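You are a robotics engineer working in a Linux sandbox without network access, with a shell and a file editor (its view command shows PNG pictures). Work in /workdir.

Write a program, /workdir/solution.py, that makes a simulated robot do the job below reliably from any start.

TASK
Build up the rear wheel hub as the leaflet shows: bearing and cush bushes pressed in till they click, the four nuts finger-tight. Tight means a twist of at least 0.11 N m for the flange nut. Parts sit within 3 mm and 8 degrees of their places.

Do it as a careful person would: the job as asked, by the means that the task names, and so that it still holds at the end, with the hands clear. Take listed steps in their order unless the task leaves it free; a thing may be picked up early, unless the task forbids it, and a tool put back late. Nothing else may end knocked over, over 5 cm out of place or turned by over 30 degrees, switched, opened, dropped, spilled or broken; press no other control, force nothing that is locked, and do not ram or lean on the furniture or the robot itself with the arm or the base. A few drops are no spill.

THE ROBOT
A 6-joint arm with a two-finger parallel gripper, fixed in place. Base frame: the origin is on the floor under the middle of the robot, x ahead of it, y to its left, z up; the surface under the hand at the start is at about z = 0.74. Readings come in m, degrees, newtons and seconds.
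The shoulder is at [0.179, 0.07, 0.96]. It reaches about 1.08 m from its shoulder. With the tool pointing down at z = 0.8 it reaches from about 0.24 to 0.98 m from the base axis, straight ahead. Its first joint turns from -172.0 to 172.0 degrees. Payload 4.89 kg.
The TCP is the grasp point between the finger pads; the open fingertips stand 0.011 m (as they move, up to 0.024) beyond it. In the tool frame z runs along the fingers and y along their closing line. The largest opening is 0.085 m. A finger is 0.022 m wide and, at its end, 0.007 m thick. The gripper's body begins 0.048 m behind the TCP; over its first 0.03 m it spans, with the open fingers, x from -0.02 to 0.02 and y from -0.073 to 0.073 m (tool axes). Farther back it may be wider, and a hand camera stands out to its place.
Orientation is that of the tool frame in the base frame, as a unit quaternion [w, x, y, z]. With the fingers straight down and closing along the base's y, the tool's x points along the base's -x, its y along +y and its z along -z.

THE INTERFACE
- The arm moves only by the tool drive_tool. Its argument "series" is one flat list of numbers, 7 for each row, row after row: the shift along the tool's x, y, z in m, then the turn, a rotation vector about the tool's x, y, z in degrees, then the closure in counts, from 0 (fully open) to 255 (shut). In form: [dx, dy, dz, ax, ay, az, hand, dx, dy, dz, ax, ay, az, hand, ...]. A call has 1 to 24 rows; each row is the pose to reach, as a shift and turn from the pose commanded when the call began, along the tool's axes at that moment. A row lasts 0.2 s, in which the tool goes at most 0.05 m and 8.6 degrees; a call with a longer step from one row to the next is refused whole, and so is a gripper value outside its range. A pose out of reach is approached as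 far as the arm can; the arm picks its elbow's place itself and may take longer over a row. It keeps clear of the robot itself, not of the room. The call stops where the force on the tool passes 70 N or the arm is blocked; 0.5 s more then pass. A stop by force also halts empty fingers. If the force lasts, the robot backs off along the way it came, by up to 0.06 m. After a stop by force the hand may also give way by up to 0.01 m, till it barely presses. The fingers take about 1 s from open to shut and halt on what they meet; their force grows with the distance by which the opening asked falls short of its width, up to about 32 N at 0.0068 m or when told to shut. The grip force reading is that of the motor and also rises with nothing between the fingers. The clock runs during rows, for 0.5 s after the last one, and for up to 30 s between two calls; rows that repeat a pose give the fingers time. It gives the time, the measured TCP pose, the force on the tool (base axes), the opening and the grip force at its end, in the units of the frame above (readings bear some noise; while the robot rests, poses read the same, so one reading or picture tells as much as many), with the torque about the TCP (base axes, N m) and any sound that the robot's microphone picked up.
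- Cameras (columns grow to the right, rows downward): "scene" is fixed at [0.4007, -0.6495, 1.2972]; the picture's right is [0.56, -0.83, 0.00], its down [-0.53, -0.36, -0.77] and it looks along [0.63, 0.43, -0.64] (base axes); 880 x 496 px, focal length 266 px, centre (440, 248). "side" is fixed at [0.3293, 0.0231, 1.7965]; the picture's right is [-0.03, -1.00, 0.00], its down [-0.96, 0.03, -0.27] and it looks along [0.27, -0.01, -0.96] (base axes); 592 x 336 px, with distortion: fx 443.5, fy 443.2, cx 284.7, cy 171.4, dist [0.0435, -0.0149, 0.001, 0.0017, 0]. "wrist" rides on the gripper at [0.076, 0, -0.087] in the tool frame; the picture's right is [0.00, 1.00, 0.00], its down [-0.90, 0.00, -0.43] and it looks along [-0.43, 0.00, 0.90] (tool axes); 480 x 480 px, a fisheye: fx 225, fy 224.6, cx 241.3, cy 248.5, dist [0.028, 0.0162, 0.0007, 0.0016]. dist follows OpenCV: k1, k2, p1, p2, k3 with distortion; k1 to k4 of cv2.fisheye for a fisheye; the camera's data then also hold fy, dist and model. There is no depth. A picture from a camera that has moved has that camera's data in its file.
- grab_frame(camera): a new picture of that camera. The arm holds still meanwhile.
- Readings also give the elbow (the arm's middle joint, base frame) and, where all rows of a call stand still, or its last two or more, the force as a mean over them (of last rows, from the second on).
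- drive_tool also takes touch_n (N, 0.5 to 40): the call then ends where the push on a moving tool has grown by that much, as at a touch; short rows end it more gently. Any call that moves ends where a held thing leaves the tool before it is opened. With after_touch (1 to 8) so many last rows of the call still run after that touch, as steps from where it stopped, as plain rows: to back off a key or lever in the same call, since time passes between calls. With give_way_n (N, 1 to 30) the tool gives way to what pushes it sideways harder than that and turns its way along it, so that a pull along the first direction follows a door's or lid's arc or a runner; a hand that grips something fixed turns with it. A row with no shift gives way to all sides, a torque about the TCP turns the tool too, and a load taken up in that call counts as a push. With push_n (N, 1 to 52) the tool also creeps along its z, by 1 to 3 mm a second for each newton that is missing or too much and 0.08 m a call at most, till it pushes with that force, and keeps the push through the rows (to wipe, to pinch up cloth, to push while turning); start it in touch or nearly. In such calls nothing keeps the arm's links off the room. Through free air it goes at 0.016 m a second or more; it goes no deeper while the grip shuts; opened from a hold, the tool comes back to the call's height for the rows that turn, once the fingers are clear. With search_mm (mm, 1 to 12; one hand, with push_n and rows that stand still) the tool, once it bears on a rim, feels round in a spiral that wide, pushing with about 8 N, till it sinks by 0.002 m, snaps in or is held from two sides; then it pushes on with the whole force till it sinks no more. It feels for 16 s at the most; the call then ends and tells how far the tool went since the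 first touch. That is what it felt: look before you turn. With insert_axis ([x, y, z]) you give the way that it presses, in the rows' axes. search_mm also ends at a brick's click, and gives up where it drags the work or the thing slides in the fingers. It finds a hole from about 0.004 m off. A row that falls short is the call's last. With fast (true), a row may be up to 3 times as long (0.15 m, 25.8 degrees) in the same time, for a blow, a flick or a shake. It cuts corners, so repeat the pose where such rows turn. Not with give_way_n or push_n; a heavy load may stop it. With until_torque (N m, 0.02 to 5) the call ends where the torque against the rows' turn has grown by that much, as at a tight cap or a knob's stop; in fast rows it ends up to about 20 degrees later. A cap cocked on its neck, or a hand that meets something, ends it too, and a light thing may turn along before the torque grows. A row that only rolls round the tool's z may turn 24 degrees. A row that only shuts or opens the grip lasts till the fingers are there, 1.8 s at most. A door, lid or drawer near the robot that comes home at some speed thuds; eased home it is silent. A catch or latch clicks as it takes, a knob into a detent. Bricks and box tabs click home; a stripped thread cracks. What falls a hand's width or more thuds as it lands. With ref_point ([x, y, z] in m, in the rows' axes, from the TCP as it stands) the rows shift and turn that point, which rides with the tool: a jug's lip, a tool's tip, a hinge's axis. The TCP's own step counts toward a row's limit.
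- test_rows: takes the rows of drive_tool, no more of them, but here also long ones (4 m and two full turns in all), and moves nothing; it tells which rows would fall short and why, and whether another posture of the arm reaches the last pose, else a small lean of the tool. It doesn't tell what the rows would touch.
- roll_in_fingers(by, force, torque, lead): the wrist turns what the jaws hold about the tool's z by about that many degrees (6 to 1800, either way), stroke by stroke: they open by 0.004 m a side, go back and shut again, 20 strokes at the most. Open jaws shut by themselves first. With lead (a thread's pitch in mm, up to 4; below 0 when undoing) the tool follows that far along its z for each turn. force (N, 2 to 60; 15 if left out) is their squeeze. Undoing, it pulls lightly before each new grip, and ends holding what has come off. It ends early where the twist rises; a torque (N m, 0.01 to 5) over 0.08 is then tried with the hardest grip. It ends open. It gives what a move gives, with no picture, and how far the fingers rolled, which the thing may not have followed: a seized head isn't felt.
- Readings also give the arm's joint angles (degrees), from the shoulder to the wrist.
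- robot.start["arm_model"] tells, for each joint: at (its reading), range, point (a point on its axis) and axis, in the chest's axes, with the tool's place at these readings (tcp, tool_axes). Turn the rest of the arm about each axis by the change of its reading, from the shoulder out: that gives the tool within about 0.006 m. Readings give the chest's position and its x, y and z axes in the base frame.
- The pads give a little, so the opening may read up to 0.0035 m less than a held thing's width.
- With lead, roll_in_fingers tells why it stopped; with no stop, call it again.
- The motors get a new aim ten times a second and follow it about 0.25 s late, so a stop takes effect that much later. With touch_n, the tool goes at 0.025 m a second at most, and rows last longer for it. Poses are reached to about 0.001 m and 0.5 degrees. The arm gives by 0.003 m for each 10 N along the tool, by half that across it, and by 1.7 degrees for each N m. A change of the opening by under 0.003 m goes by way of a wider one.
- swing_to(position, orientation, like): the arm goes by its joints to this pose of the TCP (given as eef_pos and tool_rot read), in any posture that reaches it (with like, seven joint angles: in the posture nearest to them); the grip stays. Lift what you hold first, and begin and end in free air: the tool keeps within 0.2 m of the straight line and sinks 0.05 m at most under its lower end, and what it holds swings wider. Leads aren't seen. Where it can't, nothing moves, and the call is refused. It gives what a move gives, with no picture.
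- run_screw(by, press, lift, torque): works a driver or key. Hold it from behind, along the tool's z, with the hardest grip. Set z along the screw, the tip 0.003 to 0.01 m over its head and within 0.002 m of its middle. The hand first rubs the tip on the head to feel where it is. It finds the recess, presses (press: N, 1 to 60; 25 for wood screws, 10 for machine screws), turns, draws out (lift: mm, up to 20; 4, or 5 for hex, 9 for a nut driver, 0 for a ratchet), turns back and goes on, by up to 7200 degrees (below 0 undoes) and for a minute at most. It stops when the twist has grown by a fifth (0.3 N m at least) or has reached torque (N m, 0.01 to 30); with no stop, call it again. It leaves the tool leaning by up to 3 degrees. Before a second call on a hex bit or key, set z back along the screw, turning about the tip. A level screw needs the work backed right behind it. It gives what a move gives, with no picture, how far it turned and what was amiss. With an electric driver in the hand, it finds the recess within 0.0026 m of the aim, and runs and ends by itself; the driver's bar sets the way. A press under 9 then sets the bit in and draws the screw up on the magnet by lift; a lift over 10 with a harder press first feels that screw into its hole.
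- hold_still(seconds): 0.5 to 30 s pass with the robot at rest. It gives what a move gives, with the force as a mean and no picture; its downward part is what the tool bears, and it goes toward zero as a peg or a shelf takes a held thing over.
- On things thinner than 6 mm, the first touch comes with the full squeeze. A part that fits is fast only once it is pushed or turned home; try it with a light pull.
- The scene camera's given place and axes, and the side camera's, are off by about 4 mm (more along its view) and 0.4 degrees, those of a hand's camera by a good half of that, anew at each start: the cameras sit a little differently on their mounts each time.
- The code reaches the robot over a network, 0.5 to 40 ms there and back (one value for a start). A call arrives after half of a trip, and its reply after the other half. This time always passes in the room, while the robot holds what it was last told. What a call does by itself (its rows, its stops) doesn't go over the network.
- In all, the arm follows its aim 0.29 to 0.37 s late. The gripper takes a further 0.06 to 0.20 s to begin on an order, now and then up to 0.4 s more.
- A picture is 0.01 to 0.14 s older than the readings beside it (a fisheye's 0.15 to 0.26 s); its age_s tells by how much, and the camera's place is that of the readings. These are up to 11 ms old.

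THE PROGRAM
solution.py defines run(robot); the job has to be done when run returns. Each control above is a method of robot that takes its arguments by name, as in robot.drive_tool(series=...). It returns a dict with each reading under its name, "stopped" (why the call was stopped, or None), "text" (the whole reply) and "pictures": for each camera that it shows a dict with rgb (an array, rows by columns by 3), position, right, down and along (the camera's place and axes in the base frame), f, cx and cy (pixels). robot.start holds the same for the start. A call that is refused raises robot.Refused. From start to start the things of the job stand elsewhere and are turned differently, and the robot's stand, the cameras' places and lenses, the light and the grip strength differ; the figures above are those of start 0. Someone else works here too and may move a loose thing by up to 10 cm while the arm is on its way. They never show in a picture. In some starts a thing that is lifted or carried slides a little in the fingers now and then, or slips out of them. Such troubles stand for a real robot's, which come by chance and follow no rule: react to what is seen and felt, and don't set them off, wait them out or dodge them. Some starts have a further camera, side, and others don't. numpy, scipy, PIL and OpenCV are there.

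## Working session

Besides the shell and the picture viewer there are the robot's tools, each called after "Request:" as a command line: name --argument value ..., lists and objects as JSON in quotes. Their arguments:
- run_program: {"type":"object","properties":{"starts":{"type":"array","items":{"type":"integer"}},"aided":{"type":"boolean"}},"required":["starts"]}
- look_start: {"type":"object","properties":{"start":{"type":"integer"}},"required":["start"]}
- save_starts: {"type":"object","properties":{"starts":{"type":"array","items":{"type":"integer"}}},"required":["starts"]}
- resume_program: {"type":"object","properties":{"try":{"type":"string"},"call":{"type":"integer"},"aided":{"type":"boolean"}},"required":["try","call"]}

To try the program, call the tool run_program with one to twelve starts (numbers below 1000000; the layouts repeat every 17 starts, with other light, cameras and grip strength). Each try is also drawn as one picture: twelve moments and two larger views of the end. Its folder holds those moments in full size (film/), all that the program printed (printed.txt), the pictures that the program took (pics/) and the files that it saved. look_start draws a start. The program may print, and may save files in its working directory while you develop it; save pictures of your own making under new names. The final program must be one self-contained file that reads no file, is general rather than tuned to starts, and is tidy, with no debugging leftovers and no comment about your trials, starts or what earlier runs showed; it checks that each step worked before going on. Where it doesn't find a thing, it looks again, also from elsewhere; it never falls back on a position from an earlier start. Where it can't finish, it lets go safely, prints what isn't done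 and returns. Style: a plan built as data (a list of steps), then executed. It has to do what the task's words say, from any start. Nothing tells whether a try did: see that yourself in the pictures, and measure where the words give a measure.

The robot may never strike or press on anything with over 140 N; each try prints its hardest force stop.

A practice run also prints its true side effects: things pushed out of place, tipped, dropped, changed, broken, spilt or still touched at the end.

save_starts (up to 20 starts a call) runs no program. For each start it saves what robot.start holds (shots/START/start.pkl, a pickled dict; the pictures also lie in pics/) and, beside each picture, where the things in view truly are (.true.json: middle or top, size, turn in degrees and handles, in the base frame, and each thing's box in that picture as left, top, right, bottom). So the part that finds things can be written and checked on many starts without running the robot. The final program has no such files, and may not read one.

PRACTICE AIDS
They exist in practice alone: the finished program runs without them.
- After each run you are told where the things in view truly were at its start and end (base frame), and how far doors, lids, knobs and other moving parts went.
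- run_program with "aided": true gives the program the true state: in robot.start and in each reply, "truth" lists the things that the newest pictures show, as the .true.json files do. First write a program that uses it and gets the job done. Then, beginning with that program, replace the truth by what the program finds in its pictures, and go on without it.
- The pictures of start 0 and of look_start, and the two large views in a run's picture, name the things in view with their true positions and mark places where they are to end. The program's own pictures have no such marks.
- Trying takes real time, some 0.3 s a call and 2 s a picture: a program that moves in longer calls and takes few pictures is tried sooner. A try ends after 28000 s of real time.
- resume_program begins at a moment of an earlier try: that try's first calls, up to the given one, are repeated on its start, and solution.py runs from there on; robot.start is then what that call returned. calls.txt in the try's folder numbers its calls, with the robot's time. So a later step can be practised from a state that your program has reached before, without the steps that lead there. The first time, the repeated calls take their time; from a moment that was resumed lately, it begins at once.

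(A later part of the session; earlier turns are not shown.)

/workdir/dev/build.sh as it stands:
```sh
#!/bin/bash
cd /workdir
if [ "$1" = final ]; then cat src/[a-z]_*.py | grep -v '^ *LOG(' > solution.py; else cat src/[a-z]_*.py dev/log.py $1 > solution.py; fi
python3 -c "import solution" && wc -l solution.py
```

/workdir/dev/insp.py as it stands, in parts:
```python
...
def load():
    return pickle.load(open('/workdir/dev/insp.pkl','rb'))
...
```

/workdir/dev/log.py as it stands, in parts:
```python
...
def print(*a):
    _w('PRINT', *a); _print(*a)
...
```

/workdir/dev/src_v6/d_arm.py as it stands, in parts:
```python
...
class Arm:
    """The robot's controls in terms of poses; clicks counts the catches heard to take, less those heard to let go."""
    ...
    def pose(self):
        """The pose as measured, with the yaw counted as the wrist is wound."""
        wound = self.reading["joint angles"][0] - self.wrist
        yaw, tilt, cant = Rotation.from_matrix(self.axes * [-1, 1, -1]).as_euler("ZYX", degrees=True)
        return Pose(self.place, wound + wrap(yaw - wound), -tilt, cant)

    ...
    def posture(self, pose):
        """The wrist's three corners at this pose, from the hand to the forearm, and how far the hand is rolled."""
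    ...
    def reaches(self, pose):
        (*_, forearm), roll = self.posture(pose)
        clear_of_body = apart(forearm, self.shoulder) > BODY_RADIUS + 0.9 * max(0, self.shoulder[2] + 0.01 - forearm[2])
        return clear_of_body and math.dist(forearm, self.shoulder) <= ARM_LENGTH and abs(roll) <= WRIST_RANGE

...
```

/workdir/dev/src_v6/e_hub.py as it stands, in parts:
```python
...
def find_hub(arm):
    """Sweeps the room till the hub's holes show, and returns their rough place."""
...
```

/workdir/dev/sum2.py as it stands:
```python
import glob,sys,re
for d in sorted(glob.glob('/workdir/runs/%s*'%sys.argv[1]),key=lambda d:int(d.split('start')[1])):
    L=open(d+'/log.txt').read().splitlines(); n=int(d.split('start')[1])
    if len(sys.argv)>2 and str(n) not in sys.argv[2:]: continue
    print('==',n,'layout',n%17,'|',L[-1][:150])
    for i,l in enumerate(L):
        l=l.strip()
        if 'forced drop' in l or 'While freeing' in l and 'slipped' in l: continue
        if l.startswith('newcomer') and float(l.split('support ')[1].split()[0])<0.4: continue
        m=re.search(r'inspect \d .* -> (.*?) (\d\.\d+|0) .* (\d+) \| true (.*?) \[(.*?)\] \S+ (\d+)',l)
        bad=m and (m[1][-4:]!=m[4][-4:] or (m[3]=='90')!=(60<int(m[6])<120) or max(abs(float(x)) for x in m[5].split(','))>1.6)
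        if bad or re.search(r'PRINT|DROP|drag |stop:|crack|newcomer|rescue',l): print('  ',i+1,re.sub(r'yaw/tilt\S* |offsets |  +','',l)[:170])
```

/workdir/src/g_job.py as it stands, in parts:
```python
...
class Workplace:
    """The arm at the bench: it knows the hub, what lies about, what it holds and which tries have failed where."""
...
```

Request:
run_program --starts '[111,112,113,114,115,116,117,118,119,120,121,122]' --aided true

```text
start 111: the program ran to its end; ended at 1234 s after 685 calls; force stops 0; side effects: none; picture: runs/048_start111/film.png
truly, at the start (base frame, m): distance tube middle [0.479, -0.356, 0.762], turned -106.0 degrees; sprocket carrier middle [0.736, -0.247, 0.761], turned -93.0 degrees; bright drive sprocket middle [0.545, 0.137, 0.757], turned -93.0 degrees; axle collar middle [0.808, -0.155, 0.75], turned -175.0 degrees; wheel bearing middle [0.503, -0.014, 0.746], turned 63.0 degrees; cush bush middle [0.589, -0.486, 0.752], turned 138.0 degrees; cush bush middle [0.642, -0.241, 0.752], turned 47.0 degrees; cush bush middle [0.678, -0.394, 0.752], turned -19.0 degrees; cush bush middle [0.815, -0.397, 0.752], turned -71.0 degrees; flange nut middle [0.716, 0.055, 0.746], turned -90.0 degrees; flange nut middle [0.807, -0.065, 0.746], turned 110.0 degrees; flange nut middle [0.7, 0.137, 0.746], turned -87.0 degrees; flange nut middle [0.5, -0.207, 0.746], turned 51.0 degrees; sprocket board middle [0.545, 0.137, 0.747], turned -93.0 degrees; indicator bulb middle [0.485, 0.475, 0.762], turned -90.0 degrees; indicator lens middle [0.575, 0.5, 0.765], turned -90.0 degrees
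truly, at the end (base frame, m): distance tube middle [0.66, -0.07, 0.793], turned -157.0 degrees; sprocket carrier middle [0.66, -0.07, 0.833], turned -90.0 degrees; bright drive sprocket middle [0.66, -0.07, 0.841], turned -91.0 degrees; axle collar middle [0.66, -0.071, 0.852], turned 158.0 degrees; wheel bearing middle [0.66, -0.07, 0.822], turned -10.0 degrees; cush bush middle [0.66, -0.107, 0.818], turned 70.0 degrees; cush bush middle [0.697, -0.07, 0.818], turned 44.0 degrees; cush bush middle [0.66, -0.033, 0.818], turned -82.0 degrees; cush bush middle [0.623, -0.07, 0.818], turned -137.0 degrees; flange nut middle [0.629, -0.101, 0.85], turned -45.0 degrees; flange nut middle [0.691, -0.04, 0.85], turned 12.0 degrees; flange nut middle [0.69, -0.101, 0.85], turned -166.0 degrees; flange nut middle [0.63, -0.04, 0.85], turned -26.0 degrees; sprocket board middle [0.545, 0.137, 0.747], turned -93.0 degrees; hub leaflet middle [0.934, -0.083, 0.873], turned -90.0 degrees
distance tube: the distance tube has slid in the fingers

start 112: the program ran to its end; ended at 10 s after 10 calls; force stops 0; side effects: none; picture: runs/048_start112/film.png
truly, at the start (base frame, m): distance tube middle [0.519, -0.534, 0.762], turned 45.0 degrees; sprocket carrier middle [0.358, -0.861, 0.761], turned -120.0 degrees; bright drive sprocket middle [0.662, -0.496, 0.757], turned -135.0 degrees; axle collar middle [0.108, -0.867, 0.75], turned -174.0 degrees; wheel bearing middle [0.241, -0.736, 0.746], turned 20.0 degrees; cush bush middle [0.469, -0.787, 0.752], turned -83.0 degrees; cush bush middle [0.253, -0.65, 0.752], turned 136.0 degrees; cush bush middle [0.4, -0.503, 0.752], turned -43.0 degrees; cush bush middle [0.335, -0.701, 0.752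], turned -165.0 degrees; flange nut middle [0.596, -0.668, 0.746], turned -128.0 degrees; flange nut middle [0.57, -0.713, 0.746], turned 29.0 degrees; flange nut middle [0.745, -0.585, 0.746], turned -107.0 degrees; flange nut middle [0.802, -0.655, 0.746], turned 100.0 degrees; red-ringed bright gear middle [0.011, -0.923, 0.748], turned -135.0 degrees; yellow-ringed dark gear middle [-0.046, -0.979, 0.748], turned -135.0 degrees; blue-ringed dark gear middle [0.074, -0.986, 0.748], turned -135.0 degrees
truly, at the end (base frame, m): distance tube middle [0.519, -0.534, 0.762], turned 45.0 degrees; sprocket carrier middle [0.358, -0.861, 0.761], turned -120.0 degrees; bright drive sprocket middle [0.662, -0.496, 0.757], turned -135.0 degrees; axle collar middle [0.108, -0.867, 0.75], turned -174.0 degrees; wheel bearing middle [0.241, -0.736, 0.746], turned 20.0 degrees; cush bush middle [0.469, -0.787, 0.752], turned -83.0 degrees; cush bush middle [0.253, -0.65, 0.752], turned 136.0 degrees; cush bush middle [0.4, -0.503, 0.752], turned -43.0 degrees; cush bush middle [0.335, -0.701, 0.752], turned -165.0 degrees; flange nut middle [0.596, -0.668, 0.746], turned -128.0 degrees; flange nut middle [0.57, -0.713, 0.746], turned 29.0 degrees; flange nut middle [0.745, -0.585, 0.746], turned -107.0 degrees; flange nut middle [0.802, -0.655, 0.746], turned 100.0 degrees; red-ringed bright gear middle [0.011, -0.923, 0.748], turned -135.0 degrees
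finding the hub: the arm was stopped: it fell short
While freeing the hand: the arm was stopped: it fell short
While freeing the hand: the arm was stopped: it fell short
While freeing the hand: the arm was stopped: it fell short
While freeing the hand: the arm was stopped: it fell short
Stopped at finding the hub: the hand cannot be freed. Not done: finding the hub, distance tube, bearing, cush bush 1, cush bush 2, cush bush 3, cush bush 4, room for the nuts and the collar, sprocket carrier, sprocket, flange nut 1, flange nut 2, flange nut 3, flange nut 4, bushes home under the nuts, axle collar, bushes home at the end.

start 113: the program ran to its end; ended at 1362 s after 708 calls; force stops 0; side effects: none; picture: runs/048_start113/film.png
truly, at the start (base frame, m): distance tube middle [0.746, 0.387, 0.762], turned -170.0 degrees; sprocket carrier middle [0.939, 0.215, 0.761], turned -50.0 degrees; bright drive sprocket middle [0.517, 0.397, 0.757], turned -34.0 degrees; axle collar middle [0.777, 0.244, 0.75], turned -64.0 degrees; wheel bearing middle [1.089, 0.24, 0.746], turned -37.0 degrees; cush bush middle [0.688, 0.092, 0.752], turned 174.0 degrees; cush bush middle [0.811, 0.068, 0.752], turned -157.0 degrees; cush bush middle [0.799, 0.417, 0.752], turned 126.0 degrees; cush bush middle [0.796, 0.345, 0.752], turned -89.0 degrees; flange nut middle [0.417, 0.492, 0.746], turned -19.0 degrees; flange nut middle [0.699, 0.741, 0.746], turned 118.0 degrees; flange nut middle [0.587, 0.671, 0.746], turned 7.0 degrees; flange nut middle [0.573, 0.226, 0.746], turned -38.0 degrees
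truly, at the end (base frame, m): distance tube middle [0.693, 0.311, 0.793], turned -172.0 degrees; sprocket carrier middle [0.693, 0.311, 0.833], turned -135.0 degrees; bright drive sprocket middle [0.692, 0.312, 0.841], turned -46.0 degrees; axle collar middle [0.693, 0.311, 0.852], turned 108.0 degrees; wheel bearing middle [0.693, 0.311, 0.822], turned -135.0 degrees; cush bush middle [0.667, 0.285, 0.818], turned 104.0 degrees; cush bush middle [0.719, 0.285, 0.818], turned 136.0 degrees; cush bush middle [0.719, 0.337, 0.818], turned 115.0 degrees; cush bush middle [0.667, 0.337, 0.818], turned -90.0 degrees; flange nut middle [0.65, 0.312, 0.85], turned -101.0 degrees; flange nut middle [0.692, 0.268, 0.85], turned 126.0 degrees; flange nut middle [0.736, 0.311, 0.85], turned -60.0 degrees; flange nut middle [0.693, 0.354, 0.85], turned -60.0 degrees; sprocket board middle [0.517, 0.397, 0.747], turned -34.0 degrees; hub leaflet middle [0.941, 0.464, 0.873], turned -46.0 degrees
bearing: the bearing is not where it was seen

start 114: the program ran to its end; ended at 1186 s after 637 calls; force stops 0; side effects: none; picture: runs/048_start114/film.png
truly, at the start (base frame, m): distance tube middle [0.632, -0.072, 0.762], turned 117.0 degrees; sprocket carrier middle [0.847, -0.154, 0.761], turned 89.0 degrees; bright drive sprocket middle [0.701, 0.246, 0.757], turned -110.0 degrees; axle collar middle [0.938, 0.116, 0.75], turned -8.0 degrees; wheel bearing middle [0.912, -0.315, 0.746], turned 155.0 degrees; cush bush middle [0.842, -0.248, 0.752], turned 17.0 degrees; cush bush middle [0.758, -0.141, 0.752], turned -34.0 degrees; cush bush middle [0.73, -0.316, 0.752], turned 12.0 degrees; cush bush middle [0.762, -0.251, 0.752], turned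 79.0 degrees; flange nut middle [0.948, 0.069, 0.746], turned -104.0 degrees; flange nut middle [0.94, 0.031, 0.746], turned 133.0 degrees; flange nut middle [0.872, 0.336, 0.746], turned 89.0 degrees; flange nut middle [0.65, 0.076, 0.746], turned 120.0 degrees; sprocket board middle [0.701, 0.246, 0.747], turned -110.0 degrees
truly, at the end (base frame, m): distance tube middle [0.81, 0.03, 0.793], turned 61.0 degrees; sprocket carrier middle [0.81, 0.03, 0.833], turned 89.0 degrees; bright drive sprocket middle [0.81, 0.03, 0.841], turned 180.0 degrees; axle collar middle [0.81, 0.03, 0.852], turned 21.0 degrees; wheel bearing middle [0.81, 0.03, 0.822], turned 90.0 degrees; cush bush middle [0.81, 0.067, 0.818], turned -51.0 degrees; cush bush middle [0.847, 0.03, 0.818], turned -32.0 degrees; cush bush middle [0.81, -0.007, 0.818], turned -48.0 degrees; cush bush middle [0.773, 0.03, 0.818], turned 16.0 degrees; flange nut middle [0.779, 0.0, 0.85], turned -109.0 degrees; flange nut middle [0.841, 0.06, 0.85], turned 17.0 degrees; flange nut middle [0.84, -0.001, 0.85], turned 102.0 degrees; flange nut middle [0.78, 0.061, 0.85], turned 38.0 degrees; sprocket board middle [0.701, 0.246, 0.747], turned -110.0 degrees; hub leaflet middle [1.087, -0.035, 0.873], turned -87.0 degrees

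start 115: the program ran to its end; ended at 1269 s after 652 calls; force stops 0; side effects: none; picture: runs/048_start115/film.png
truly, at the start (base frame, m): distance tube middle [0.622, -0.628, 0.762], turned 84.0 degrees; sprocket carrier middle [0.499, -0.703, 0.761], turned -106.0 degrees; bright drive sprocket middle [0.675, -0.343, 0.757], turned -135.0 degrees; axle collar middle [0.284, -0.663, 0.75], turned 164.0 degrees; wheel bearing middle [0.364, -0.448, 0.746], turned -80.0 degrees; cush bush middle [0.246, -0.72, 0.752], turned -76.0 degrees; cush bush middle [0.503, -0.858, 0.752], turned -30.0 degrees; cush bush middle [0.543, -0.38, 0.752], turned -50.0 degrees; cush bush middle [0.33, -0.497, 0.752], turned -138.0 degrees; flange nut middle [0.756, -0.433, 0.746], turned 67.0 degrees; flange nut middle [0.854, -0.312, 0.746], turned -132.0 degrees; flange nut middle [0.717, -0.462, 0.746], turned 146.0 degrees; flange nut middle [0.387, -0.541, 0.746], turned -145.0 degrees
truly, at the end (base frame, m): distance tube middle [0.559, -0.517, 0.793], turned 79.0 degrees; sprocket carrier middle [0.559, -0.516, 0.833], turned -135.0 degrees; bright drive sprocket middle [0.559, -0.516, 0.841], turned -135.0 degrees; axle collar middle [0.559, -0.517, 0.852], turned 101.0 degrees; wheel bearing middle [0.559, -0.516, 0.822], turned -144.0 degrees; cush bush middle [0.532, -0.542, 0.818], turned -134.0 degrees; cush bush middle [0.532, -0.49, 0.818], turned -42.0 degrees; cush bush middle [0.585, -0.542, 0.818], turned -43.0 degrees; cush bush middle [0.585, -0.49, 0.818], turned -90.0 degrees; flange nut middle [0.559, -0.473, 0.85], turned 32.0 degrees; flange nut middle [0.559, -0.559, 0.85], turned 151.0 degrees; flange nut middle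 [0.516, -0.516, 0.85], turned 135.0 degrees; flange nut middle [0.602, -0.517, 0.85], turned 150.0 degrees; sprocket board middle [0.675, -0.343, 0.747], turned -135.0 degrees; hub leaflet middle [0.757, -0.715, 0.873], turned -135.0 degrees
cush bush 2: the cush bush is not where it was seen

start 116: the program ran to its end; ended at 1346 s after 702 calls; force stops 0; side effects: none; picture: runs/048_start116/film.png
truly, at the start (base frame, m): distance tube middle [0.507, -0.694, 0.762], turned 144.0 degrees; sprocket carrier middle [0.357, -0.683, 0.761], turned -38.0 degrees; bright drive sprocket middle [0.623, -0.325, 0.757], turned -131.0 degrees; axle collar middle [0.162, -0.482, 0.75], turned 164.0 degrees; wheel bearing middle [0.708, -0.463, 0.746], turned -11.0 degrees; cush bush middle [0.191, -0.665, 0.752], turned 163.0 degrees; cush bush middle [0.462, -0.626, 0.752], turned -88.0 degrees; cush bush middle [0.312, -0.446, 0.752], turned 17.0 degrees; cush bush middle [0.245, -0.372, 0.752], turned -145.0 degrees; flange nut middle [0.744, -0.196, 0.746], turned 149.0 degrees; flange nut middle [0.826, -0.321, 0.746], turned -6.0 degrees; flange nut middle [0.397, -0.432, 0.746], turned 43.0 degrees; flange nut middle [0.365, -0.391, 0.746], turned -154.0 degrees
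truly, at the end (base frame, m): distance tube middle [0.523, -0.481, 0.793], turned 76.0 degrees; sprocket carrier middle [0.524, -0.481, 0.833], turned -45.0 degrees; bright drive sprocket middle [0.524, -0.481, 0.841], turned -135.0 degrees; axle collar middle [0.524, -0.481, 0.852], turned 98.0 degrees; wheel bearing middle [0.523, -0.481, 0.822], turned -14.0 degrees; cush bush middle [0.497, -0.455, 0.818], turned -153.0 degrees; cush bush middle [0.549, -0.455, 0.818], turned -50.0 degrees; cush bush middle [0.549, -0.507, 0.818], turned 150.0 degrees; flange nut middle [0.523, -0.524, 0.85], turned 71.0 degrees; flange nut middle [0.524, -0.438, 0.85], turned -89.0 degrees; flange nut middle [0.481, -0.481, 0.85], turned -28.0 degrees; flange nut middle [0.567, -0.481, 0.85], turned 126.0 degrees; sprocket board middle [0.623, -0.325, 0.747], turned -131.0 degrees; hub leaflet middle [0.712, -0.692, 0.873], turned -134.0 degrees
bearing: the arm was stopped: stopped in row 8: the held thing left the tool; the commanded pose is now the measured one
While freeing the hand: the bearing has slipped out of the fingers
cush bush 3: the cush bush has slid in the fingers
sprocket carrier: the arm was stopped: stopped in row 7: the held thing left the tool; the commanded pose is now the measured one
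While freeing the hand: the sprocket carrier has slipped out of the fingers

start 117: the program ran to its end; ended at 1661 s after 842 calls; force stops 1, the hardest at 70 N; side effects: none; picture: runs/048_start117/film.png
truly, at the start (base frame, m): distance tube middle [0.491, -0.617, 0.762], turned -48.0 degrees; sprocket carrier middle [0.44, -0.765, 0.761], turned -39.0 degrees; bright drive sprocket middle [0.74, -0.382, 0.757], turned -135.0 degrees; axle collar middle [0.632, -0.637, 0.75], turned -174.0 degrees; wheel bearing middle [0.38, -0.379, 0.746], turned 77.0 degrees; cush bush middle [0.294, -0.594, 0.752], turned -156.0 degrees; cush bush middle [0.297, -0.707, 0.752], turned -172.0 degrees; cush bush middle [0.364, -0.491, 0.752], turned 39.0 degrees; cush bush middle [0.437, -0.59, 0.752], turned -168.0 degrees; flange nut middle [0.663, -0.593, 0.746], turned -130.0 degrees; flange nut middle [0.898, -0.323, 0.746], turned 93.0 degrees; flange nut middle [0.849, -0.483, 0.746], turned 144.0 degrees; flange nut middle [0.678, -0.484, 0.746], turned 136.0 degrees
truly, at the end (base frame, m): distance tube middle [0.558, -0.517, 0.793], turned -114.0 degrees; sprocket carrier middle [0.559, -0.516, 0.833], turned -45.0 degrees; bright drive sprocket middle [0.559, -0.516, 0.841], turned -135.0 degrees; axle collar middle [0.559, -0.516, 0.852], turned 31.0 degrees; wheel bearing middle [0.559, -0.516, 0.822], turned 160.0 degrees; cush bush middle [0.532, -0.49, 0.818], turned 139.0 degrees; cush bush middle [0.532, -0.542, 0.818], turned 132.0 degrees; cush bush middle [0.585, -0.542, 0.818], turned -32.0 degrees; cush bush middle [0.585, -0.49, 0.818], turned 123.0 degrees; flange nut middle [0.516, -0.516, 0.85], turned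 150.0 degrees; flange nut middle [0.558, -0.559, 0.85], turned 59.0 degrees; flange nut middle [0.559, -0.473, 0.85], turned 149.0 degrees; flange nut middle [0.602, -0.517, 0.85], turned -30.0 degrees; sprocket board middle [0.74, -0.382, 0.747], turned -135.0 degrees; hub leaflet middle [0.739, -0.727, 0.873], turned -135.0 degrees
bearing: the arm was stopped: stopped in row 9: the held thing left the tool; the commanded pose is now the measured one
While freeing the hand: the bearing has slipped out of the fingers
flange nut 4: the arm was stopped: stopped in row 16: the held thing left the tool; the commanded pose is now the measured one
While freeing the hand: the flange nut has slipped out of the fingers
flange nut 4: the flange nut is not where it was seen
axle collar: the arm was stopped: stopped in row 8: the held thing left the tool; the commanded pose is now the measured one
While freeing the hand: the axle collar has slipped out of the fingers

start 118: the program ran to its end; ended at 1458 s after 752 calls; force stops 0; side effects: none; picture: runs/048_start118/film.png
truly, at the start (base frame, m): distance tube middle [0.63, 0.297, 0.762], turned -113.0 degrees; sprocket carrier middle [0.799, 0.335, 0.761], turned 161.0 degrees; bright drive sprocket middle [0.249, 0.52, 0.757], turned -18.0 degrees; axle collar middle [0.559, 0.271, 0.75], turned 174.0 degrees; wheel bearing middle [0.578, 0.346, 0.746], turned 106.0 degrees; cush bush middle [0.664, 0.128, 0.752], turned -107.0 degrees; cush bush middle [0.661, 0.424, 0.752], turned -53.0 degrees; cush bush middle [0.476, 0.237, 0.752], turned -18.0 degrees; cush bush middle [0.662, 0.364, 0.752], turned 145.0 degrees; flange nut middle [0.353, 0.392, 0.746], turned 101.0 degrees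; flange nut middle [0.483, 0.633, 0.746], turned -75.0 degrees; flange nut middle [0.63, 0.46, 0.746], turned 37.0 degrees; flange nut middle [0.542, 0.541, 0.746], turned -132.0 degrees; blue-ringed bright gear middle [0.788, 0.131, 0.748], turned -45.0 degrees; red-ringed bright gear middle [0.781, 0.011, 0.748], turned -45.0 degrees; blue-ringed dark gear middle [0.845, 0.074, 0.748], turned -45.0 degrees
truly, at the end (base frame, m): distance tube middle [0.481, 0.452, 0.793], turned 161.0 degrees; sprocket carrier middle [0.481, 0.453, 0.833], turned 135.0 degrees; bright drive sprocket middle [0.481, 0.453, 0.841], turned -45.0 degrees; axle collar middle [0.481, 0.453, 0.852], turned 109.0 degrees; wheel bearing middle [0.481, 0.453, 0.822], turned 22.0 degrees; cush bush middle [0.507, 0.426, 0.818], turned -171.0 degrees; cush bush middle [0.507, 0.479, 0.818], turned -122.0 degrees; cush bush middle [0.455, 0.479, 0.818], turned -82.0 degrees; cush bush middle [0.455, 0.426, 0.818], turned 73.0 degrees; flange nut middle [0.481, 0.41, 0.85], turned 62.0 degrees; flange nut middle [0.524, 0.453, 0.85], turned -92.0 degrees; flange nut middle [0.438, 0.453, 0.85], turned 3.0 degrees; flange nut middle [0.481, 0.496, 0.85], turned 121.0 degrees; sprocket board middle [0.249, 0.52, 0.747], turned -18.0 degrees; hub leaflet middle [0.632, 0.69, 0.873], turned -40.0 degrees
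bearing: the arm was stopped: stopped in row 13: the held thing left the tool; the commanded pose is now the measured one
While freeing the hand: the bearing has slipped out of the fingers
flange nut 3: the flange nut is not where it was seen
flange nut 3: the flange nut has slid in the fingers

start 119: the program ran to its end; ended at 1291 s after 700 calls; force stops 0; side effects: none; picture: runs/048_start119/film.png
truly, at the start (base frame, m): distance tube middle [0.573, 0.119, 0.762], turned 179.0 degrees; sprocket carrier middle [0.508, -0.167, 0.761], turned 142.0 degrees; bright drive sprocket middle [0.653, 0.279, 0.757], turned -101.0 degrees; axle collar middle [0.8, 0.02, 0.75], turned -29.0 degrees; wheel bearing middle [0.532, -0.003, 0.746], turned 23.0 degrees; cush bush middle [0.632, -0.287, 0.752], turned 141.0 degrees; cush bush middle [0.639, -0.094, 0.752], turned -60.0 degrees; cush bush middle [0.538, -0.29, 0.752], turned 73.0 degrees; cush bush middle [0.687, -0.324, 0.752], turned 177.0 degrees; flange nut middle [0.796, 0.221, 0.746], turned 138.0 degrees; flange nut middle [0.824, 0.332, 0.746], turned 76.0 degrees; flange nut middle [0.854, 0.273, 0.746], turned -118.0 degrees; flange nut middle [0.719, -0.157, 0.746], turned -147.0 degrees; sprocket board middle [0.653, 0.279, 0.747], turned -101.0 degrees; hub leaflet middle [0.941, 0.03, 0.873], turned -90.0 degrees
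truly, at the end (base frame, m): distance tube middle [0.66, 0.03, 0.793], turned 92.0 degrees; sprocket carrier middle [0.66, 0.03, 0.833], turned 180.0 degrees; bright drive sprocket middle [0.66, 0.031, 0.841], turned -90.0 degrees; axle collar middle [0.66, 0.03, 0.852], turned -76.0 degrees; wheel bearing middle [0.66, 0.03, 0.822], turned 16.0 degrees; cush bush middle [0.66, 0.067, 0.818], turned 77.0 degrees; cush bush middle [0.697, 0.03, 0.818], turned -125.0 degrees; cush bush middle [0.623, 0.03, 0.818], turned 10.0 degrees; cush bush middle [0.66, -0.007, 0.818], turned 106.0 degrees; flange nut middle [0.63, 0.0, 0.85], turned 141.0 degrees; flange nut middle [0.69, -0.001, 0.85], turned -2.0 degrees; flange nut middle [0.63, 0.061, 0.85], turned 137.0 degrees; flange nut middle [0.691, 0.06, 0.85], turned 136.0 degrees; sprocket board middle [0.653, 0.279, 0.747], turned -101.0 degrees; hub leaflet middle [0.941, 0.03, 0.873], turned -90.0 degrees
sprocket carrier: it does not go in
sprocket: the arm was stopped: stopped in row 8: the held thing left the tool; the commanded pose is now the measured one
While freeing the hand: the sprocket has slipped out of the fingers
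flange nut 3: the flange nut has slid in the fingers

start 120: the program ran to its end; ended at 1260 s after 649 calls; force stops 0; side effects: none; picture: runs/048_start120/film.png
truly, at the start (base frame, m): distance tube middle [0.345, -0.835, 0.762], turned -142.0 degrees; sprocket carrier middle [0.39, -0.728, 0.761], turned -157.0 degrees; bright drive sprocket middle [0.546, -0.267, 0.757], turned -147.0 degrees; axle collar middle [0.593, -0.592, 0.75], turned 72.0 degrees; wheel bearing middle [0.626, -0.554, 0.746], turned -49.0 degrees; cush bush middle [0.232, -0.407, 0.752], turned -166.0 degrees; cush bush middle [0.261, -0.569, 0.752], turned -154.0 degrees; cush bush middle [0.347, -0.605, 0.752], turned 66.0 degrees; cush bush middle [0.336, -0.509, 0.752], turned -43.0 degrees; flange nut middle [0.778, -0.259, 0.746], turned -86.0 degrees; flange nut middle [0.608, -0.463, 0.746], turned -24.0 degrees; flange nut middle [0.366, -0.43, 0.746], turned -46.0 degrees; flange nut middle [0.658, -0.42, 0.746], turned -58.0 degrees; sprocket board middle [0.546, -0.267, 0.747], turned -147.0 degrees
truly, at the end (base frame, m): distance tube middle [0.488, -0.516, 0.793], turned 143.0 degrees; sprocket carrier middle [0.488, -0.517, 0.833], turned -135.0 degrees; bright drive sprocket middle [0.489, -0.517, 0.841], turned -135.0 degrees; axle collar middle [0.488, -0.516, 0.852], turned 108.0 degrees; wheel bearing middle [0.488, -0.516, 0.822], turned -116.0 degrees; cush bush middle [0.514, -0.49, 0.818], turned 133.0 degrees; cush bush middle [0.462, -0.542, 0.818], turned -70.0 degrees; cush bush middle [0.462, -0.49, 0.818], turned -5.0 degrees; cush bush middle [0.514, -0.542, 0.818], turned -109.0 degrees; flange nut middle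 [0.488, -0.56, 0.85], turned -69.0 degrees; flange nut middle [0.445, -0.516, 0.85], turned -25.0 degrees; flange nut middle [0.531, -0.517, 0.85], turned -26.0 degrees; flange nut middle [0.488, -0.474, 0.85], turned -146.0 degrees; sprocket board middle [0.546, -0.267, 0.747], turned -147.0 degrees; hub leaflet middle [0.666, -0.731, 0.873], turned -135.0 degrees
cush bush 4: the cush bush is not where it was seen

start 121: the program ran to its end; ended at 1190 s after 627 calls; force stops 0; side effects: none; picture: runs/048_start121/film.png
truly, at the start (base frame, m): distance tube middle [0.774, -0.214, 0.762], turned -150.0 degrees; sprocket carrier middle [0.885, -0.234, 0.761], turned -69.0 degrees; bright drive sprocket middle [0.708, 0.207, 0.757], turned -62.0 degrees; axle collar middle [0.749, -0.154, 0.75], turned 135.0 degrees; wheel bearing middle [0.94, -0.112, 0.746], turned 96.0 degrees; cush bush middle [0.644, -0.233, 0.752], turned -23.0 degrees; cush bush middle [0.951, -0.043, 0.752], turned -23.0 degrees; cush bush middle [0.658, 0.028, 0.752], turned 4.0 degrees; cush bush middle [0.808, -0.388, 0.752], turned 90.0 degrees; flange nut middle [0.908, 0.079, 0.746], turned -124.0 degrees; flange nut middle [0.868, 0.257, 0.746], turned 140.0 degrees; flange nut middle [0.904, 0.131, 0.746], turned 63.0 degrees; flange nut middle [0.865, 0.203, 0.746], turned 39.0 degrees
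truly, at the end (base frame, m): distance tube middle [0.81, -0.02, 0.793], turned 149.0 degrees; sprocket carrier middle [0.81, -0.02, 0.833], turned -90.0 degrees; bright drive sprocket middle [0.81, -0.019, 0.841], turned -90.0 degrees; axle collar middle [0.81, -0.02, 0.852], turned 71.0 degrees; wheel bearing middle [0.81, -0.02, 0.822], turned 79.0 degrees; cush bush middle [0.773, -0.02, 0.818], turned -94.0 degrees; cush bush middle [0.847, -0.02, 0.818], turned -24.0 degrees; cush bush middle [0.81, 0.017, 0.818], turned -59.0 degrees; cush bush middle [0.81, -0.057, 0.818], turned 24.0 degrees; flange nut middle [0.841, 0.01, 0.85], turned -138.0 degrees; flange nut middle [0.841, -0.05, 0.85], turned 72.0 degrees; flange nut middle [0.78, -0.05, 0.85], turned 53.0 degrees; flange nut middle [0.78, 0.01, 0.85], turned -44.0 degrees; sprocket board middle [0.708, 0.207, 0.747], turned -62.0 degrees; hub leaflet middle [1.091, -0.02, 0.873], turned -90.0 degrees
bearing: the bearing is not where it was seen
flange nut 3: the flange nut has slid in the fingers

start 122: the program ran to its end; ended at 1192 s after 669 calls; force stops 0; side effects: none; picture: runs/048_start122/film.png
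truly, at the start (base frame, m): distance tube middle [0.437, -0.33, 0.762], turned 15.0 degrees; sprocket carrier middle [0.427, -0.629, 0.761], turned -111.0 degrees; bright drive sprocket middle [0.661, -0.298, 0.757], turned -136.0 degrees; axle collar middle [0.284, -0.554, 0.75], turned -64.0 degrees; wheel bearing middle [0.391, -0.418, 0.746], turned -87.0 degrees; cush bush middle [0.387, -0.311, 0.752], turned -8.0 degrees; cush bush middle [0.308, -0.728, 0.752], turned 7.0 degrees; cush bush middle [0.59, -0.565, 0.752], turned -142.0 degrees; cush bush middle [0.22, -0.433, 0.752], turned 138.0 degrees; flange nut middle [0.889, -0.432, 0.746], turned 147.0 degrees; flange nut middle [0.921, -0.308, 0.746], turned 25.0 degrees; flange nut middle [0.66, -0.486, 0.746], turned -21.0 degrees; flange nut middle [0.543, -0.341, 0.746], turned 56.0 degrees; blue-ringed bright gear middle [0.202, -0.788, 0.748], turned -135.0 degrees
truly, at the end (base frame, m): distance tube middle [0.523, -0.481, 0.793], turned 14.0 degrees; sprocket carrier middle [0.523, -0.481, 0.833], turned -136.0 degrees; bright drive sprocket middle [0.524, -0.481, 0.841], turned -136.0 degrees; axle collar middle [0.523, -0.481, 0.852], turned -130.0 degrees; wheel bearing middle [0.523, -0.481, 0.822], turned -152.0 degrees; cush bush middle [0.549, -0.455, 0.818], turned -75.0 degrees; cush bush middle [0.497, -0.507, 0.818], turned -60.0 degrees; cush bush middle [0.549, -0.507, 0.818], turned -133.0 degrees; cush bush middle [0.497, -0.455, 0.818], turned 74.0 degrees; flange nut middle [0.524, -0.438, 0.85], turned 151.0 degrees; flange nut middle [0.523, -0.524, 0.85], turned -90.0 degrees; flange nut middle [0.566, -0.481, 0.85], turned -30.0 degrees; flange nut middle [0.48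, -0.48, 0.85], turned 152.0 degrees; sprocket board middle [0.661, -0.298, 0.747], turned -136.0 degrees; hub leaflet middle [0.738, -0.668, 0.873], turned -137.0 degrees
flange nut 4: the flange nut has slid in the fingers
```

```bash
cd /workdir; cat runs/048_start112/calls.txt | cut -c1-600; cat runs/048_start112/log.txt | cut -c1-200; ls runs/048_start112; python3 dev/sum2.py 048 117 119 111
```

```text
1 1.4 s drive_tool
2 2.8 s drive_tool
3 3.7 s drive_tool
4 4.6 s drive_tool
5 5.5 s drive_tool
6 6.4 s drive_tool
7 7.2 s drive_tool
8 8.1 s drive_tool
9 9.0 s drive_tool
10 9.9 s drive_tool
    0 #0 begin
PRINT finding the hub: the arm was stopped: it fell short
    3 #2 trouble
PRINT While freeing the hand: the arm was stopped: it fell short
PRINT While freeing the hand: the arm was stopped: it fell short
PRINT While freeing the hand: the arm was stopped: it fell short
PRINT While freeing the hand: the arm was stopped: it fell short
PRINT Stopped at finding the hub: the hand cannot be freed. Not done: finding the hub, distance tube, bearing, cush bush 1, cush bush 2, cush bush 3, cush bush 4, room for the nuts and the collar, spr
   10 #10 end
calls.txt
film
film.png
log.txt
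pics
printed.txt
solution.py
== 111 layout 9 |  1234 #684 end clicks 5 []
   8 PRINT distance tube: the distance tube has slid in the fingers
== 117 layout 15 |  1660 #841 end clicks 5 [('llar', [0.559, -0.516, 0.852], 180)]
   15 DROP bearing [-140.6, -18.6] height 192.2
   16 stop: stopped in row 9: the held thing left the tool; the commanded pose is now the measured one at 162.4 [445.7, -429.7, 932.2]
   17 PRINT bearing: the arm was stopped: stopped in row 9: the held thing left the tool; the commanded pose is now the measured one
   22 newcomer bearing [-251.9, -19.4] 6.2 lean 5 support 2.54 | true wheel bearing [0.2, 0.3, 0.1] 0
   40 stop: stopped in row 23: the force on the tool passed its limit at 70 N (the readings are from a at 290.0 [559.1, -516.2, 852.0]
   197 DROP flange nut [31.2, -30.2] height 191.0
   198 stop: stopped in row 16: the held thing left the tool; the commanded pose is now the measured on at 1145.2 [559.2, -559.1, 931.0]
   199 PRINT flange nut 4: the arm was stopped: stopped in row 16: the held thing left the tool; the commanded pose is now the measured one
   204 newcomer flange nut [52.8, 119.3] 7.0 lean 78 support 1.22 | true flange nut [0.0, 1.6, 1.0] 0
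   208 1251 #647 inspect 2 flange nut -> flange nut 0.53 -46 0 0 at [ 0.4232 -0.3807] turn 0.0 0 | true flange nut [-53.8, -81.7] -14.0 0
   209 PRINT flange nut 4: the flange nut is not where it was seen
   245 DROP axle collar [68.6, -24.4] height 188.2
   246 stop: stopped in row 8: the held thing left the tool; the commanded pose is now the measured one at 1494.1 [589.9, -581.4, 928.2]
   247 PRINT axle collar: the arm was stopped: stopped in row 8: the held thing left the tool; the commanded pose is now the measured one
   252 newcomer axle collar [125.5, -18.9] 9.2 lean 79 support 1.37 | true axle collar [0.1, 1.4, -0.8] 90
== 119 layout 0 |  1291 #699 end clicks 5 []
   72 PRINT sprocket carrier: it does not go in
   84 DROP sprocket [1.4, 237.3] height 190.0
   85 stop: stopped in row 8: the held thing left the tool; the commanded pose is now the measured one at 502.3 [662.1, 267.3, 930.0]
   86 PRINT sprocket: the arm was stopped: stopped in row 8: the held thing left the tool; the commanded pose is now the measured one
   164 PRINT flange nut 3: the flange nut has slid in the fingers
```

Request:
save_starts --starts '[112]'

```text
shots/112: start.pkl, pics/000_scene.true.json, pics/000_wrist.true.json, pics/000_side.true.json
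```

```bash
cd /workdir; sed -n 30,48p runs/048_start117/log.txt | cut -c1-330; sed -n 62,82p runs/048_start119/log.txt | cut -c1-200; python3 - <<'E'
import pickle,numpy as np,solution as L
for n in [112,10]+list(range(17)):
    class R: start=pickle.load(open('/workdir/shots/%d/start.pkl'%n,'rb'))
    a=L.Arm(R); print(n,a.place,a.reading['joint angles'],round(a.pose.yaw,1),a.shoulder, a.reaches(a.pose))
E
```

```text
  258 #133 lowered bearing reached -1.6 off [-0.1, -0.1] F [-1.5, -0.1, -0.3]
  259 #134 lowered bearing reached -2.5 off [-0.3, -0.2] F [-1.7, 1.3, 4.9]
  261 #136 slide 0.0003 true [-1.5, -0.0, -0.1] tilt 10
  261 #136 inhand opening 0.0364 true-thought [-1.5, -0.0, -0.1] turn -0.0 tilt 10
  264 #138 lowered bearing reached -2.2 off [0.4, -0.9] F [-0.2, 0.1, 0.3]
  265 #139 lowered bearing reached -2.4 off [0.3, -0.6] F [-1.7, 0.6, 4.2]
  266 #140 lowered bearing reached -3.7 off [-0.0, -0.0] F [-3.6, 2.8, 7.1]
  276 #146 top 12 N excess 10.9 clicks 0
  283 #150 top 25 N excess 10.9 clicks 0
      heard snap at 290.0
      stop: stopped in row 23: the force on the tool passed its limit at 70 N (the readings are from a at 290.0 [559.1, -516.2, 852.0]
  291 #154 top 38 N excess 0.1 clicks 1
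  314 #166 inspect 2 cush bush -> cush bush 0.85 yaw/tilt 22 0 0 at [ 0.3643 -0.4907] turn 0.0 0 | true cush bush [0.3, 0.3] 39.0 0
  321 #171 bore 0.0001 true [0.3, 0.1, -0.0] tilt 0
  321 #171 took cush bush opening 0.0211 foot [-0.2, 0.0, 24.5] 0.0 off [-0.2, -0.3, 0.5] yaw/tilt 22.59 0
  326 #174 slide 0.0012 true [0.1, -0.0, 0.4] tilt 0
  326 #174 inhand opening 0.0211 true-thought [0.1, -0.0, 0.4] turn 0.0 tilt 0
  329 #176 lowered cush bush 1 reached -1.4 off [0.4, -0.3] F [-0.7, -1.2, -0.4]
  331 #177 lowered cush bush 1 reached -10.2 off [0.1, -0.6] F [1.7, -1.8, 0.4]
  422 #242 slide 0.0001 true [0.3, 0.2, 2.4] tilt 1
  422 #242 inhand opening 0.0442 true-thought [0.3, 0.2, 4.7] turn 0.87 tilt 1
  425 #244 lowered sprocket carrier reached 5.0 off [0.9, -0.2] F [0.2, 0.8, -2.5]
  426 #245 lowered sprocket carrier reached 4.9 off [0.5, -0.1] F [-1.3, -0.5, -2.4]
  427 #246 lowered sprocket carrier reached 4.5 off [0.3, -0.1] F [-0.6, -0.6, -2.1]
  429 #248 slide 0.0004 true [-0.5, 0.3, 2.7] tilt 0
  429 #248 inhand opening 0.0442 true-thought [-0.5, 0.3, 5.0] turn 0.99 tilt 0
  433 #250 lowered sprocket carrier reached -10.6 off [-0.3, -0.1] F [1.0, 0.0, -2.1]
  434 #251 lowered sprocket carrier reached -10.7 off [-0.3, -0.1] F [1.8, -0.6, -2.5]
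  436 #252 lowered sprocket carrier reached -10.7 off [-0.3, -0.1] F [-0.5, 0.4, -3.4]
PRINT sprocket carrier: it does not go in
  438 #253 trouble clicks 5 []
  450 #261 inspect 1 sprocket carrier -> sprocket carrier 0.82 yaw/tilt -15 0 0 at [ 0.5995 -0.1603] turn -13.99 0 | true sprocket carrier [0.5, -0.3] 166.0 0
  456 #266 bore -0.0001 true [0.6, 0.3, -2.3] tilt 0
  456 #266 took sprocket carrier opening 0.044 foot [-0.1, 0.0, 30.9] 0.0 off [-0.1, -0.1, -0.3] yaw/tilt -13.99 0
  460 #269 slide -0.0004 true [0.2, -0.0, -2.1] tilt 0
  460 #269 inhand opening 0.044 true-thought [0.2, -0.0, 0.2] turn 0.32 tilt 0
  465 #271 lowered sprocket carrier reached -15.8 off [0.1, 0.1] F [0.4, -0.1, -2.4]
  475 #277 top 4 N excess -0.2 clicks 5
  491 #287 inspect 1 sprocket -> sprocket 1.0 yaw/tilt -11 0 0 at [0.6533 0.2798] turn 79.16 0 | true bright drive sprocket [0.3, 0.8] -101.0 0
  499 #292 bore -0.0 true [0.4, 0.4, -0.0] tilt 0
112 [-0.128  -0.7653  1.02  ] [-113.6, 42.1, 0.0, 49.9, 92.0, 90.0, -113.6] 0.0 [0.06   0.0001 0.9601] True
10 [-0.1079 -0.7683  1.0547] [-112.1, 41.8, 0.0, 45.3, 87.1, 90.0, -112.1] 0.0 [0.06 0.   0.96] True
0 [ 0.3624 -0.2474  1.021 ] [-59.3, -15.0, 0.0, 120.9, 105.9, 90.0, -59.3] 0.0 [0.0599 0.     0.9601] True
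1 [ 0.3414 -0.4679  1.0794] [-73.2, 5.7, 0.0, 93.3, 99.0, 90.0, -73.2] 0.0 [0.06   0.     0.9599] True
2 [ 0.5078 -0.2385  1.0263] [-43.3, 2.0, 0.0, 105.3, 107.3, 90.1, -43.3] 0.0 [0.06   0.     0.9601] True
3 [ 0.3165 -0.4912  1.1083] [-76.4, 6.3, 0.0, 88.4, 94.7, 90.0, -76.4] 0.0 [0.0599 0.     0.9599] True
4 [ 0.5385 -0.2261  1.1221] [-39.9, 2.8, 0.0, 90.2, 93.0, 90.0, -40.0] 0.0 [ 0.0599 -0.0001  0.9599] True
5 [ 0.3006 -0.451   1.0408] [-77.1, 2.0, 0.0, 103.1, 105.1, 90.0, -77.1] 0.0 [0.06 0.   0.96] True
6 [ 0.04   -0.6116  1.0337] [-104.5, 15.9, 0.0, 87.9, 103.8, 90.0, -104.5] -0.1 [0.0599 0.     0.96  ] True
7 [ 0.3754 -0.383   1.0747] [-66.2, -1.1, 0.0, 101.2, 100.1, 90.0, -66.3] 0.1 [0.0598 0.0001 0.9599] True
8 [ 0.1983 -0.5586  1.0962] [-89.6, 9.4, 0.0, 86.6, 96.0, 90.0, -89.6] 0.0 [0.06 0.   0.96] True
9 [ 0.4267 -0.3137  1.1208] [-56.7, -3.8, 0.0, 96.9, 93.1, 90.0, -56.7] 0.0 [0.06   0.0001 0.96  ] True
10 [-0.1079 -0.7683  1.0547] [-112.1, 41.8, 0.0, 45.3, 87.1, 90.0, -112.1] 0.0 [0.06 0.   0.96] True
11 [ 0.4584 -0.0119  1.0234] [-21.4, -13.9, 0.0, 119.7, 105.9, 90.0, -21.4] 0.1 [ 0.0598 -0.0001  0.9601] True
12 [0.5905 0.1143 1.0227] [-2.1, 7.0, 0.0, 100.3, 107.3, 90.0, -2.0] -0.1 [0.0601 0.0001 0.96  ] True
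13 [ 0.5157 -0.0405  1.0269] [-22.1, -5.1, 0.0, 112.1, 107.0, 90.0, -22.2] 0.1 [0.06   0.0002 0.96  ] True
14 [ 0.5219 -0.2538  1.0594] [-43.5, 3.6, 0.0, 98.6, 102.1, 90.0, -43.5] 0.0 [0.06   0.0001 0.9601] True
15 [ 0.0547 -0.6074  1.0933] [-103.3, 13.9, 0.0, 81.6, 95.5, 90.0, -103.3] 0.0 [0.0599 0.0002 0.9599] True
16 [0.4691 0.3725 1.055 ] [28.3, 7.3, 0.0, 95.1, 102.4, 90.0, 28.3] 0.0 [0.06   0.     0.9601] True
```

```bash
cd /workdir; sed -n 22,31p runs/048_start117/log.txt | cut -c1-200; cat > dev/x6.py <<'E'

def run(robot):
    work = Workplace(robot)
    arm = work.arm
    _d = Arm.drive
    def drive(self, steps, **o):
        steps = list(steps)
        print('from', self.place, self.pose.angles, self.reading['joint angles'], len(steps), np.round(steps[0], 3), np.round(steps[-1], 3))
        print(robot.test_rows(series=[float(x) for s in steps for x in (*s, 0)])['text'][:600])
        r = _d(self, steps, **o)
        print(self.reading['text'][:500]); print('stretch', math.dist(self.posture(self.pose)[0][2], self.shoulder))
        return r
    Arm.drive = drive
    try: find_hub(arm)
    except Trouble as t: print(t)
E
dev/build.sh dev/x6.py
```

```text
       newcomer bearing [-251.9, -19.4] 6.2 lean 5 support 2.54 | true wheel bearing [0.2, 0.3, 0.1] 0
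       newcomer bearing [-320.1, 157.5] 35.5 lean 61 support 0.0
  241 #122 inspect 2 bearing -> bearing 0.92 yaw/tilt -136 0 0 at [ 0.3666 -0.3516] turn 0.0 0 | true wheel bearing [0.6, 0.4] 67.0 0
  248 #127 bore 0.0008 true [-1.5, -0.0, -0.0] tilt 0
  248 #127 took bearing opening 0.0366 foot [0.9, 0.0, 22.6] 0.0 off [-0.2, 0.0, 0.3] yaw/tilt -135.81 0
  254 #130 slide 0.0 true [-1.3, -0.0, 0.3] tilt 0
  254 #130 inhand opening 0.0366 true-thought [-1.3, -0.0, 0.3] turn -0.0 tilt 0
  257 #132 lowered bearing reached -0.9 off [0.1, 0.2] F [-1.1, 0.6, -0.6]
  258 #133 lowered bearing reached -1.6 off [-0.1, -0.1] F [-1.5, -0.1, -0.3]
  259 #134 lowered bearing reached -2.5 off [-0.3, -0.2] F [-1.7, 1.3, 4.9]
1746 solution.py
```

Request:
run_program --starts '[112]' --aided true

```text
start 112: the program ran to its end; ended at 3 s after 4 calls; force stops 0; side effects: none; picture: runs/050_start112/film.png
truly, at the start (base frame, m): distance tube middle [0.519, -0.534, 0.762], turned 45.0 degrees; sprocket carrier middle [0.358, -0.861, 0.761], turned -120.0 degrees; bright drive sprocket middle [0.662, -0.496, 0.757], turned -135.0 degrees; axle collar middle [0.108, -0.867, 0.75], turned -174.0 degrees; wheel bearing middle [0.241, -0.736, 0.746], turned 20.0 degrees; cush bush middle [0.469, -0.787, 0.752], turned -83.0 degrees; cush bush middle [0.253, -0.65, 0.752], turned 136.0 degrees; cush bush middle [0.4, -0.503, 0.752], turned -43.0 degrees; cush bush middle [0.335, -0.701, 0.752], turned -165.0 degrees; flange nut middle [0.596, -0.668, 0.746], turned -128.0 degrees; flange nut middle [0.57, -0.713, 0.746], turned 29.0 degrees; flange nut middle [0.745, -0.585, 0.746], turned -107.0 degrees; flange nut middle [0.802, -0.655, 0.746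], turned 100.0 degrees; red-ringed bright gear middle [0.011, -0.923, 0.748], turned -135.0 degrees; yellow-ringed dark gear middle [-0.046, -0.979, 0.748], turned -135.0 degrees; blue-ringed dark gear middle [0.074, -0.986, 0.748], turned -135.0 degrees
truly, at the end (base frame, m): distance tube middle [0.519, -0.534, 0.762], turned 45.0 degrees; sprocket carrier middle [0.358, -0.861, 0.761], turned -120.0 degrees; bright drive sprocket middle [0.662, -0.496, 0.757], turned -135.0 degrees; axle collar middle [0.108, -0.867, 0.75], turned -174.0 degrees; wheel bearing middle [0.241, -0.736, 0.746], turned 20.0 degrees; cush bush middle [0.469, -0.787, 0.752], turned -83.0 degrees; cush bush middle [0.253, -0.65, 0.752], turned 136.0 degrees; cush bush middle [0.4, -0.503, 0.752], turned -43.0 degrees; cush bush middle [0.335, -0.701, 0.752], turned -165.0 degrees; flange nut middle [0.596, -0.668, 0.746], turned -128.0 degrees; flange nut middle [0.57, -0.713, 0.746], turned 29.0 degrees; flange nut middle [0.745, -0.585, 0.746], turned -107.0 degrees; flange nut middle [0.802, -0.655, 0.746], turned 100.0 degrees; red-ringed bright gear middle [0.011, -0.923, 0.748], turned -135.0 degrees
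from [-0.128  -0.7653  1.02  ] [ 0. -0.  0.] [-113.6, 42.1, 0.0, 49.9, 92.0, 90.0, -113.6] 3 [ 0.    0.   -0.04  0.    0.    0.  ] [ 0.    0.   -0.08  0.    0.    0.  ]
every row is in reach
clock: 1.4
eef_pos: [-0.1278, -0.7653, 1.1001]
tool_rot: [0.0, 0.0, 1.0, 0.0]
contact_force: [0.0, -1.0, -0.1]
torque: [0.02, -0.03, 0.0]
opening: 0.085
grasp_force: 0.0
joint angles: [-113.6, 43.3, 0.0, 36.0, 79.3, 90.0, -113.6]
elbow: [-0.0503, -0.269, 1.2677]
joints allow a turn about the tool's z of: [280.0, -60.0]
chest position: [0.0, 0.0001, 0.9601]
chest axes: [[1.0, 0.0, 0.0], [0.0, 1.0, 0.0], [0.0, 0.0, 1.0]]
stretch 0.7771622479439735
from [-0.1278 -0.7653  1.1001] [ 0. -0.  0.] [-113.6, 43.3, 0.0, 36.0, 79.3, 90.0, -113.6] 11 [-0.036  0.027  0.     0.113 -1.998  6.499] [ -0.36    0.267   0.     11.339 -17.799  64.309]
would fall short: row 3, 4, 5, 6, 7, 8, 9, 10, 11 (row 3: the arm would meet the robot's body; short by 0.004 m and 1.0 degrees; another posture of the arm reaches the last pose)
clock: 2.9
eef_pos: [-0.02, -0.6846, 1.0997]
tool_rot: [0.05, 0.166, 0.985, -0.008]
contact_force: [0.1, -0.6, -1.1]
torque: [0.01, -0.02, -0.01]
opening: 0.085
grasp_force: 0.1
joint angles: [-110.0, 24.9, 0.0, 65.8, 90.6, 84.2, -90.8]
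elbow: [0.0053, -0.1747, 1.3427]
out of reach, approached as far as the arm can: row 4 (row 4: the arm would meet the robot's body; short by 0.046 m and 7.0 degrees)
joints allow a turn about the tool's z of: [260.0, -80.0]
chest position: [0.0, 0.0002, 0.9601]
c
stretch 0.6867465146576331
the arm was stopped: it fell short
```

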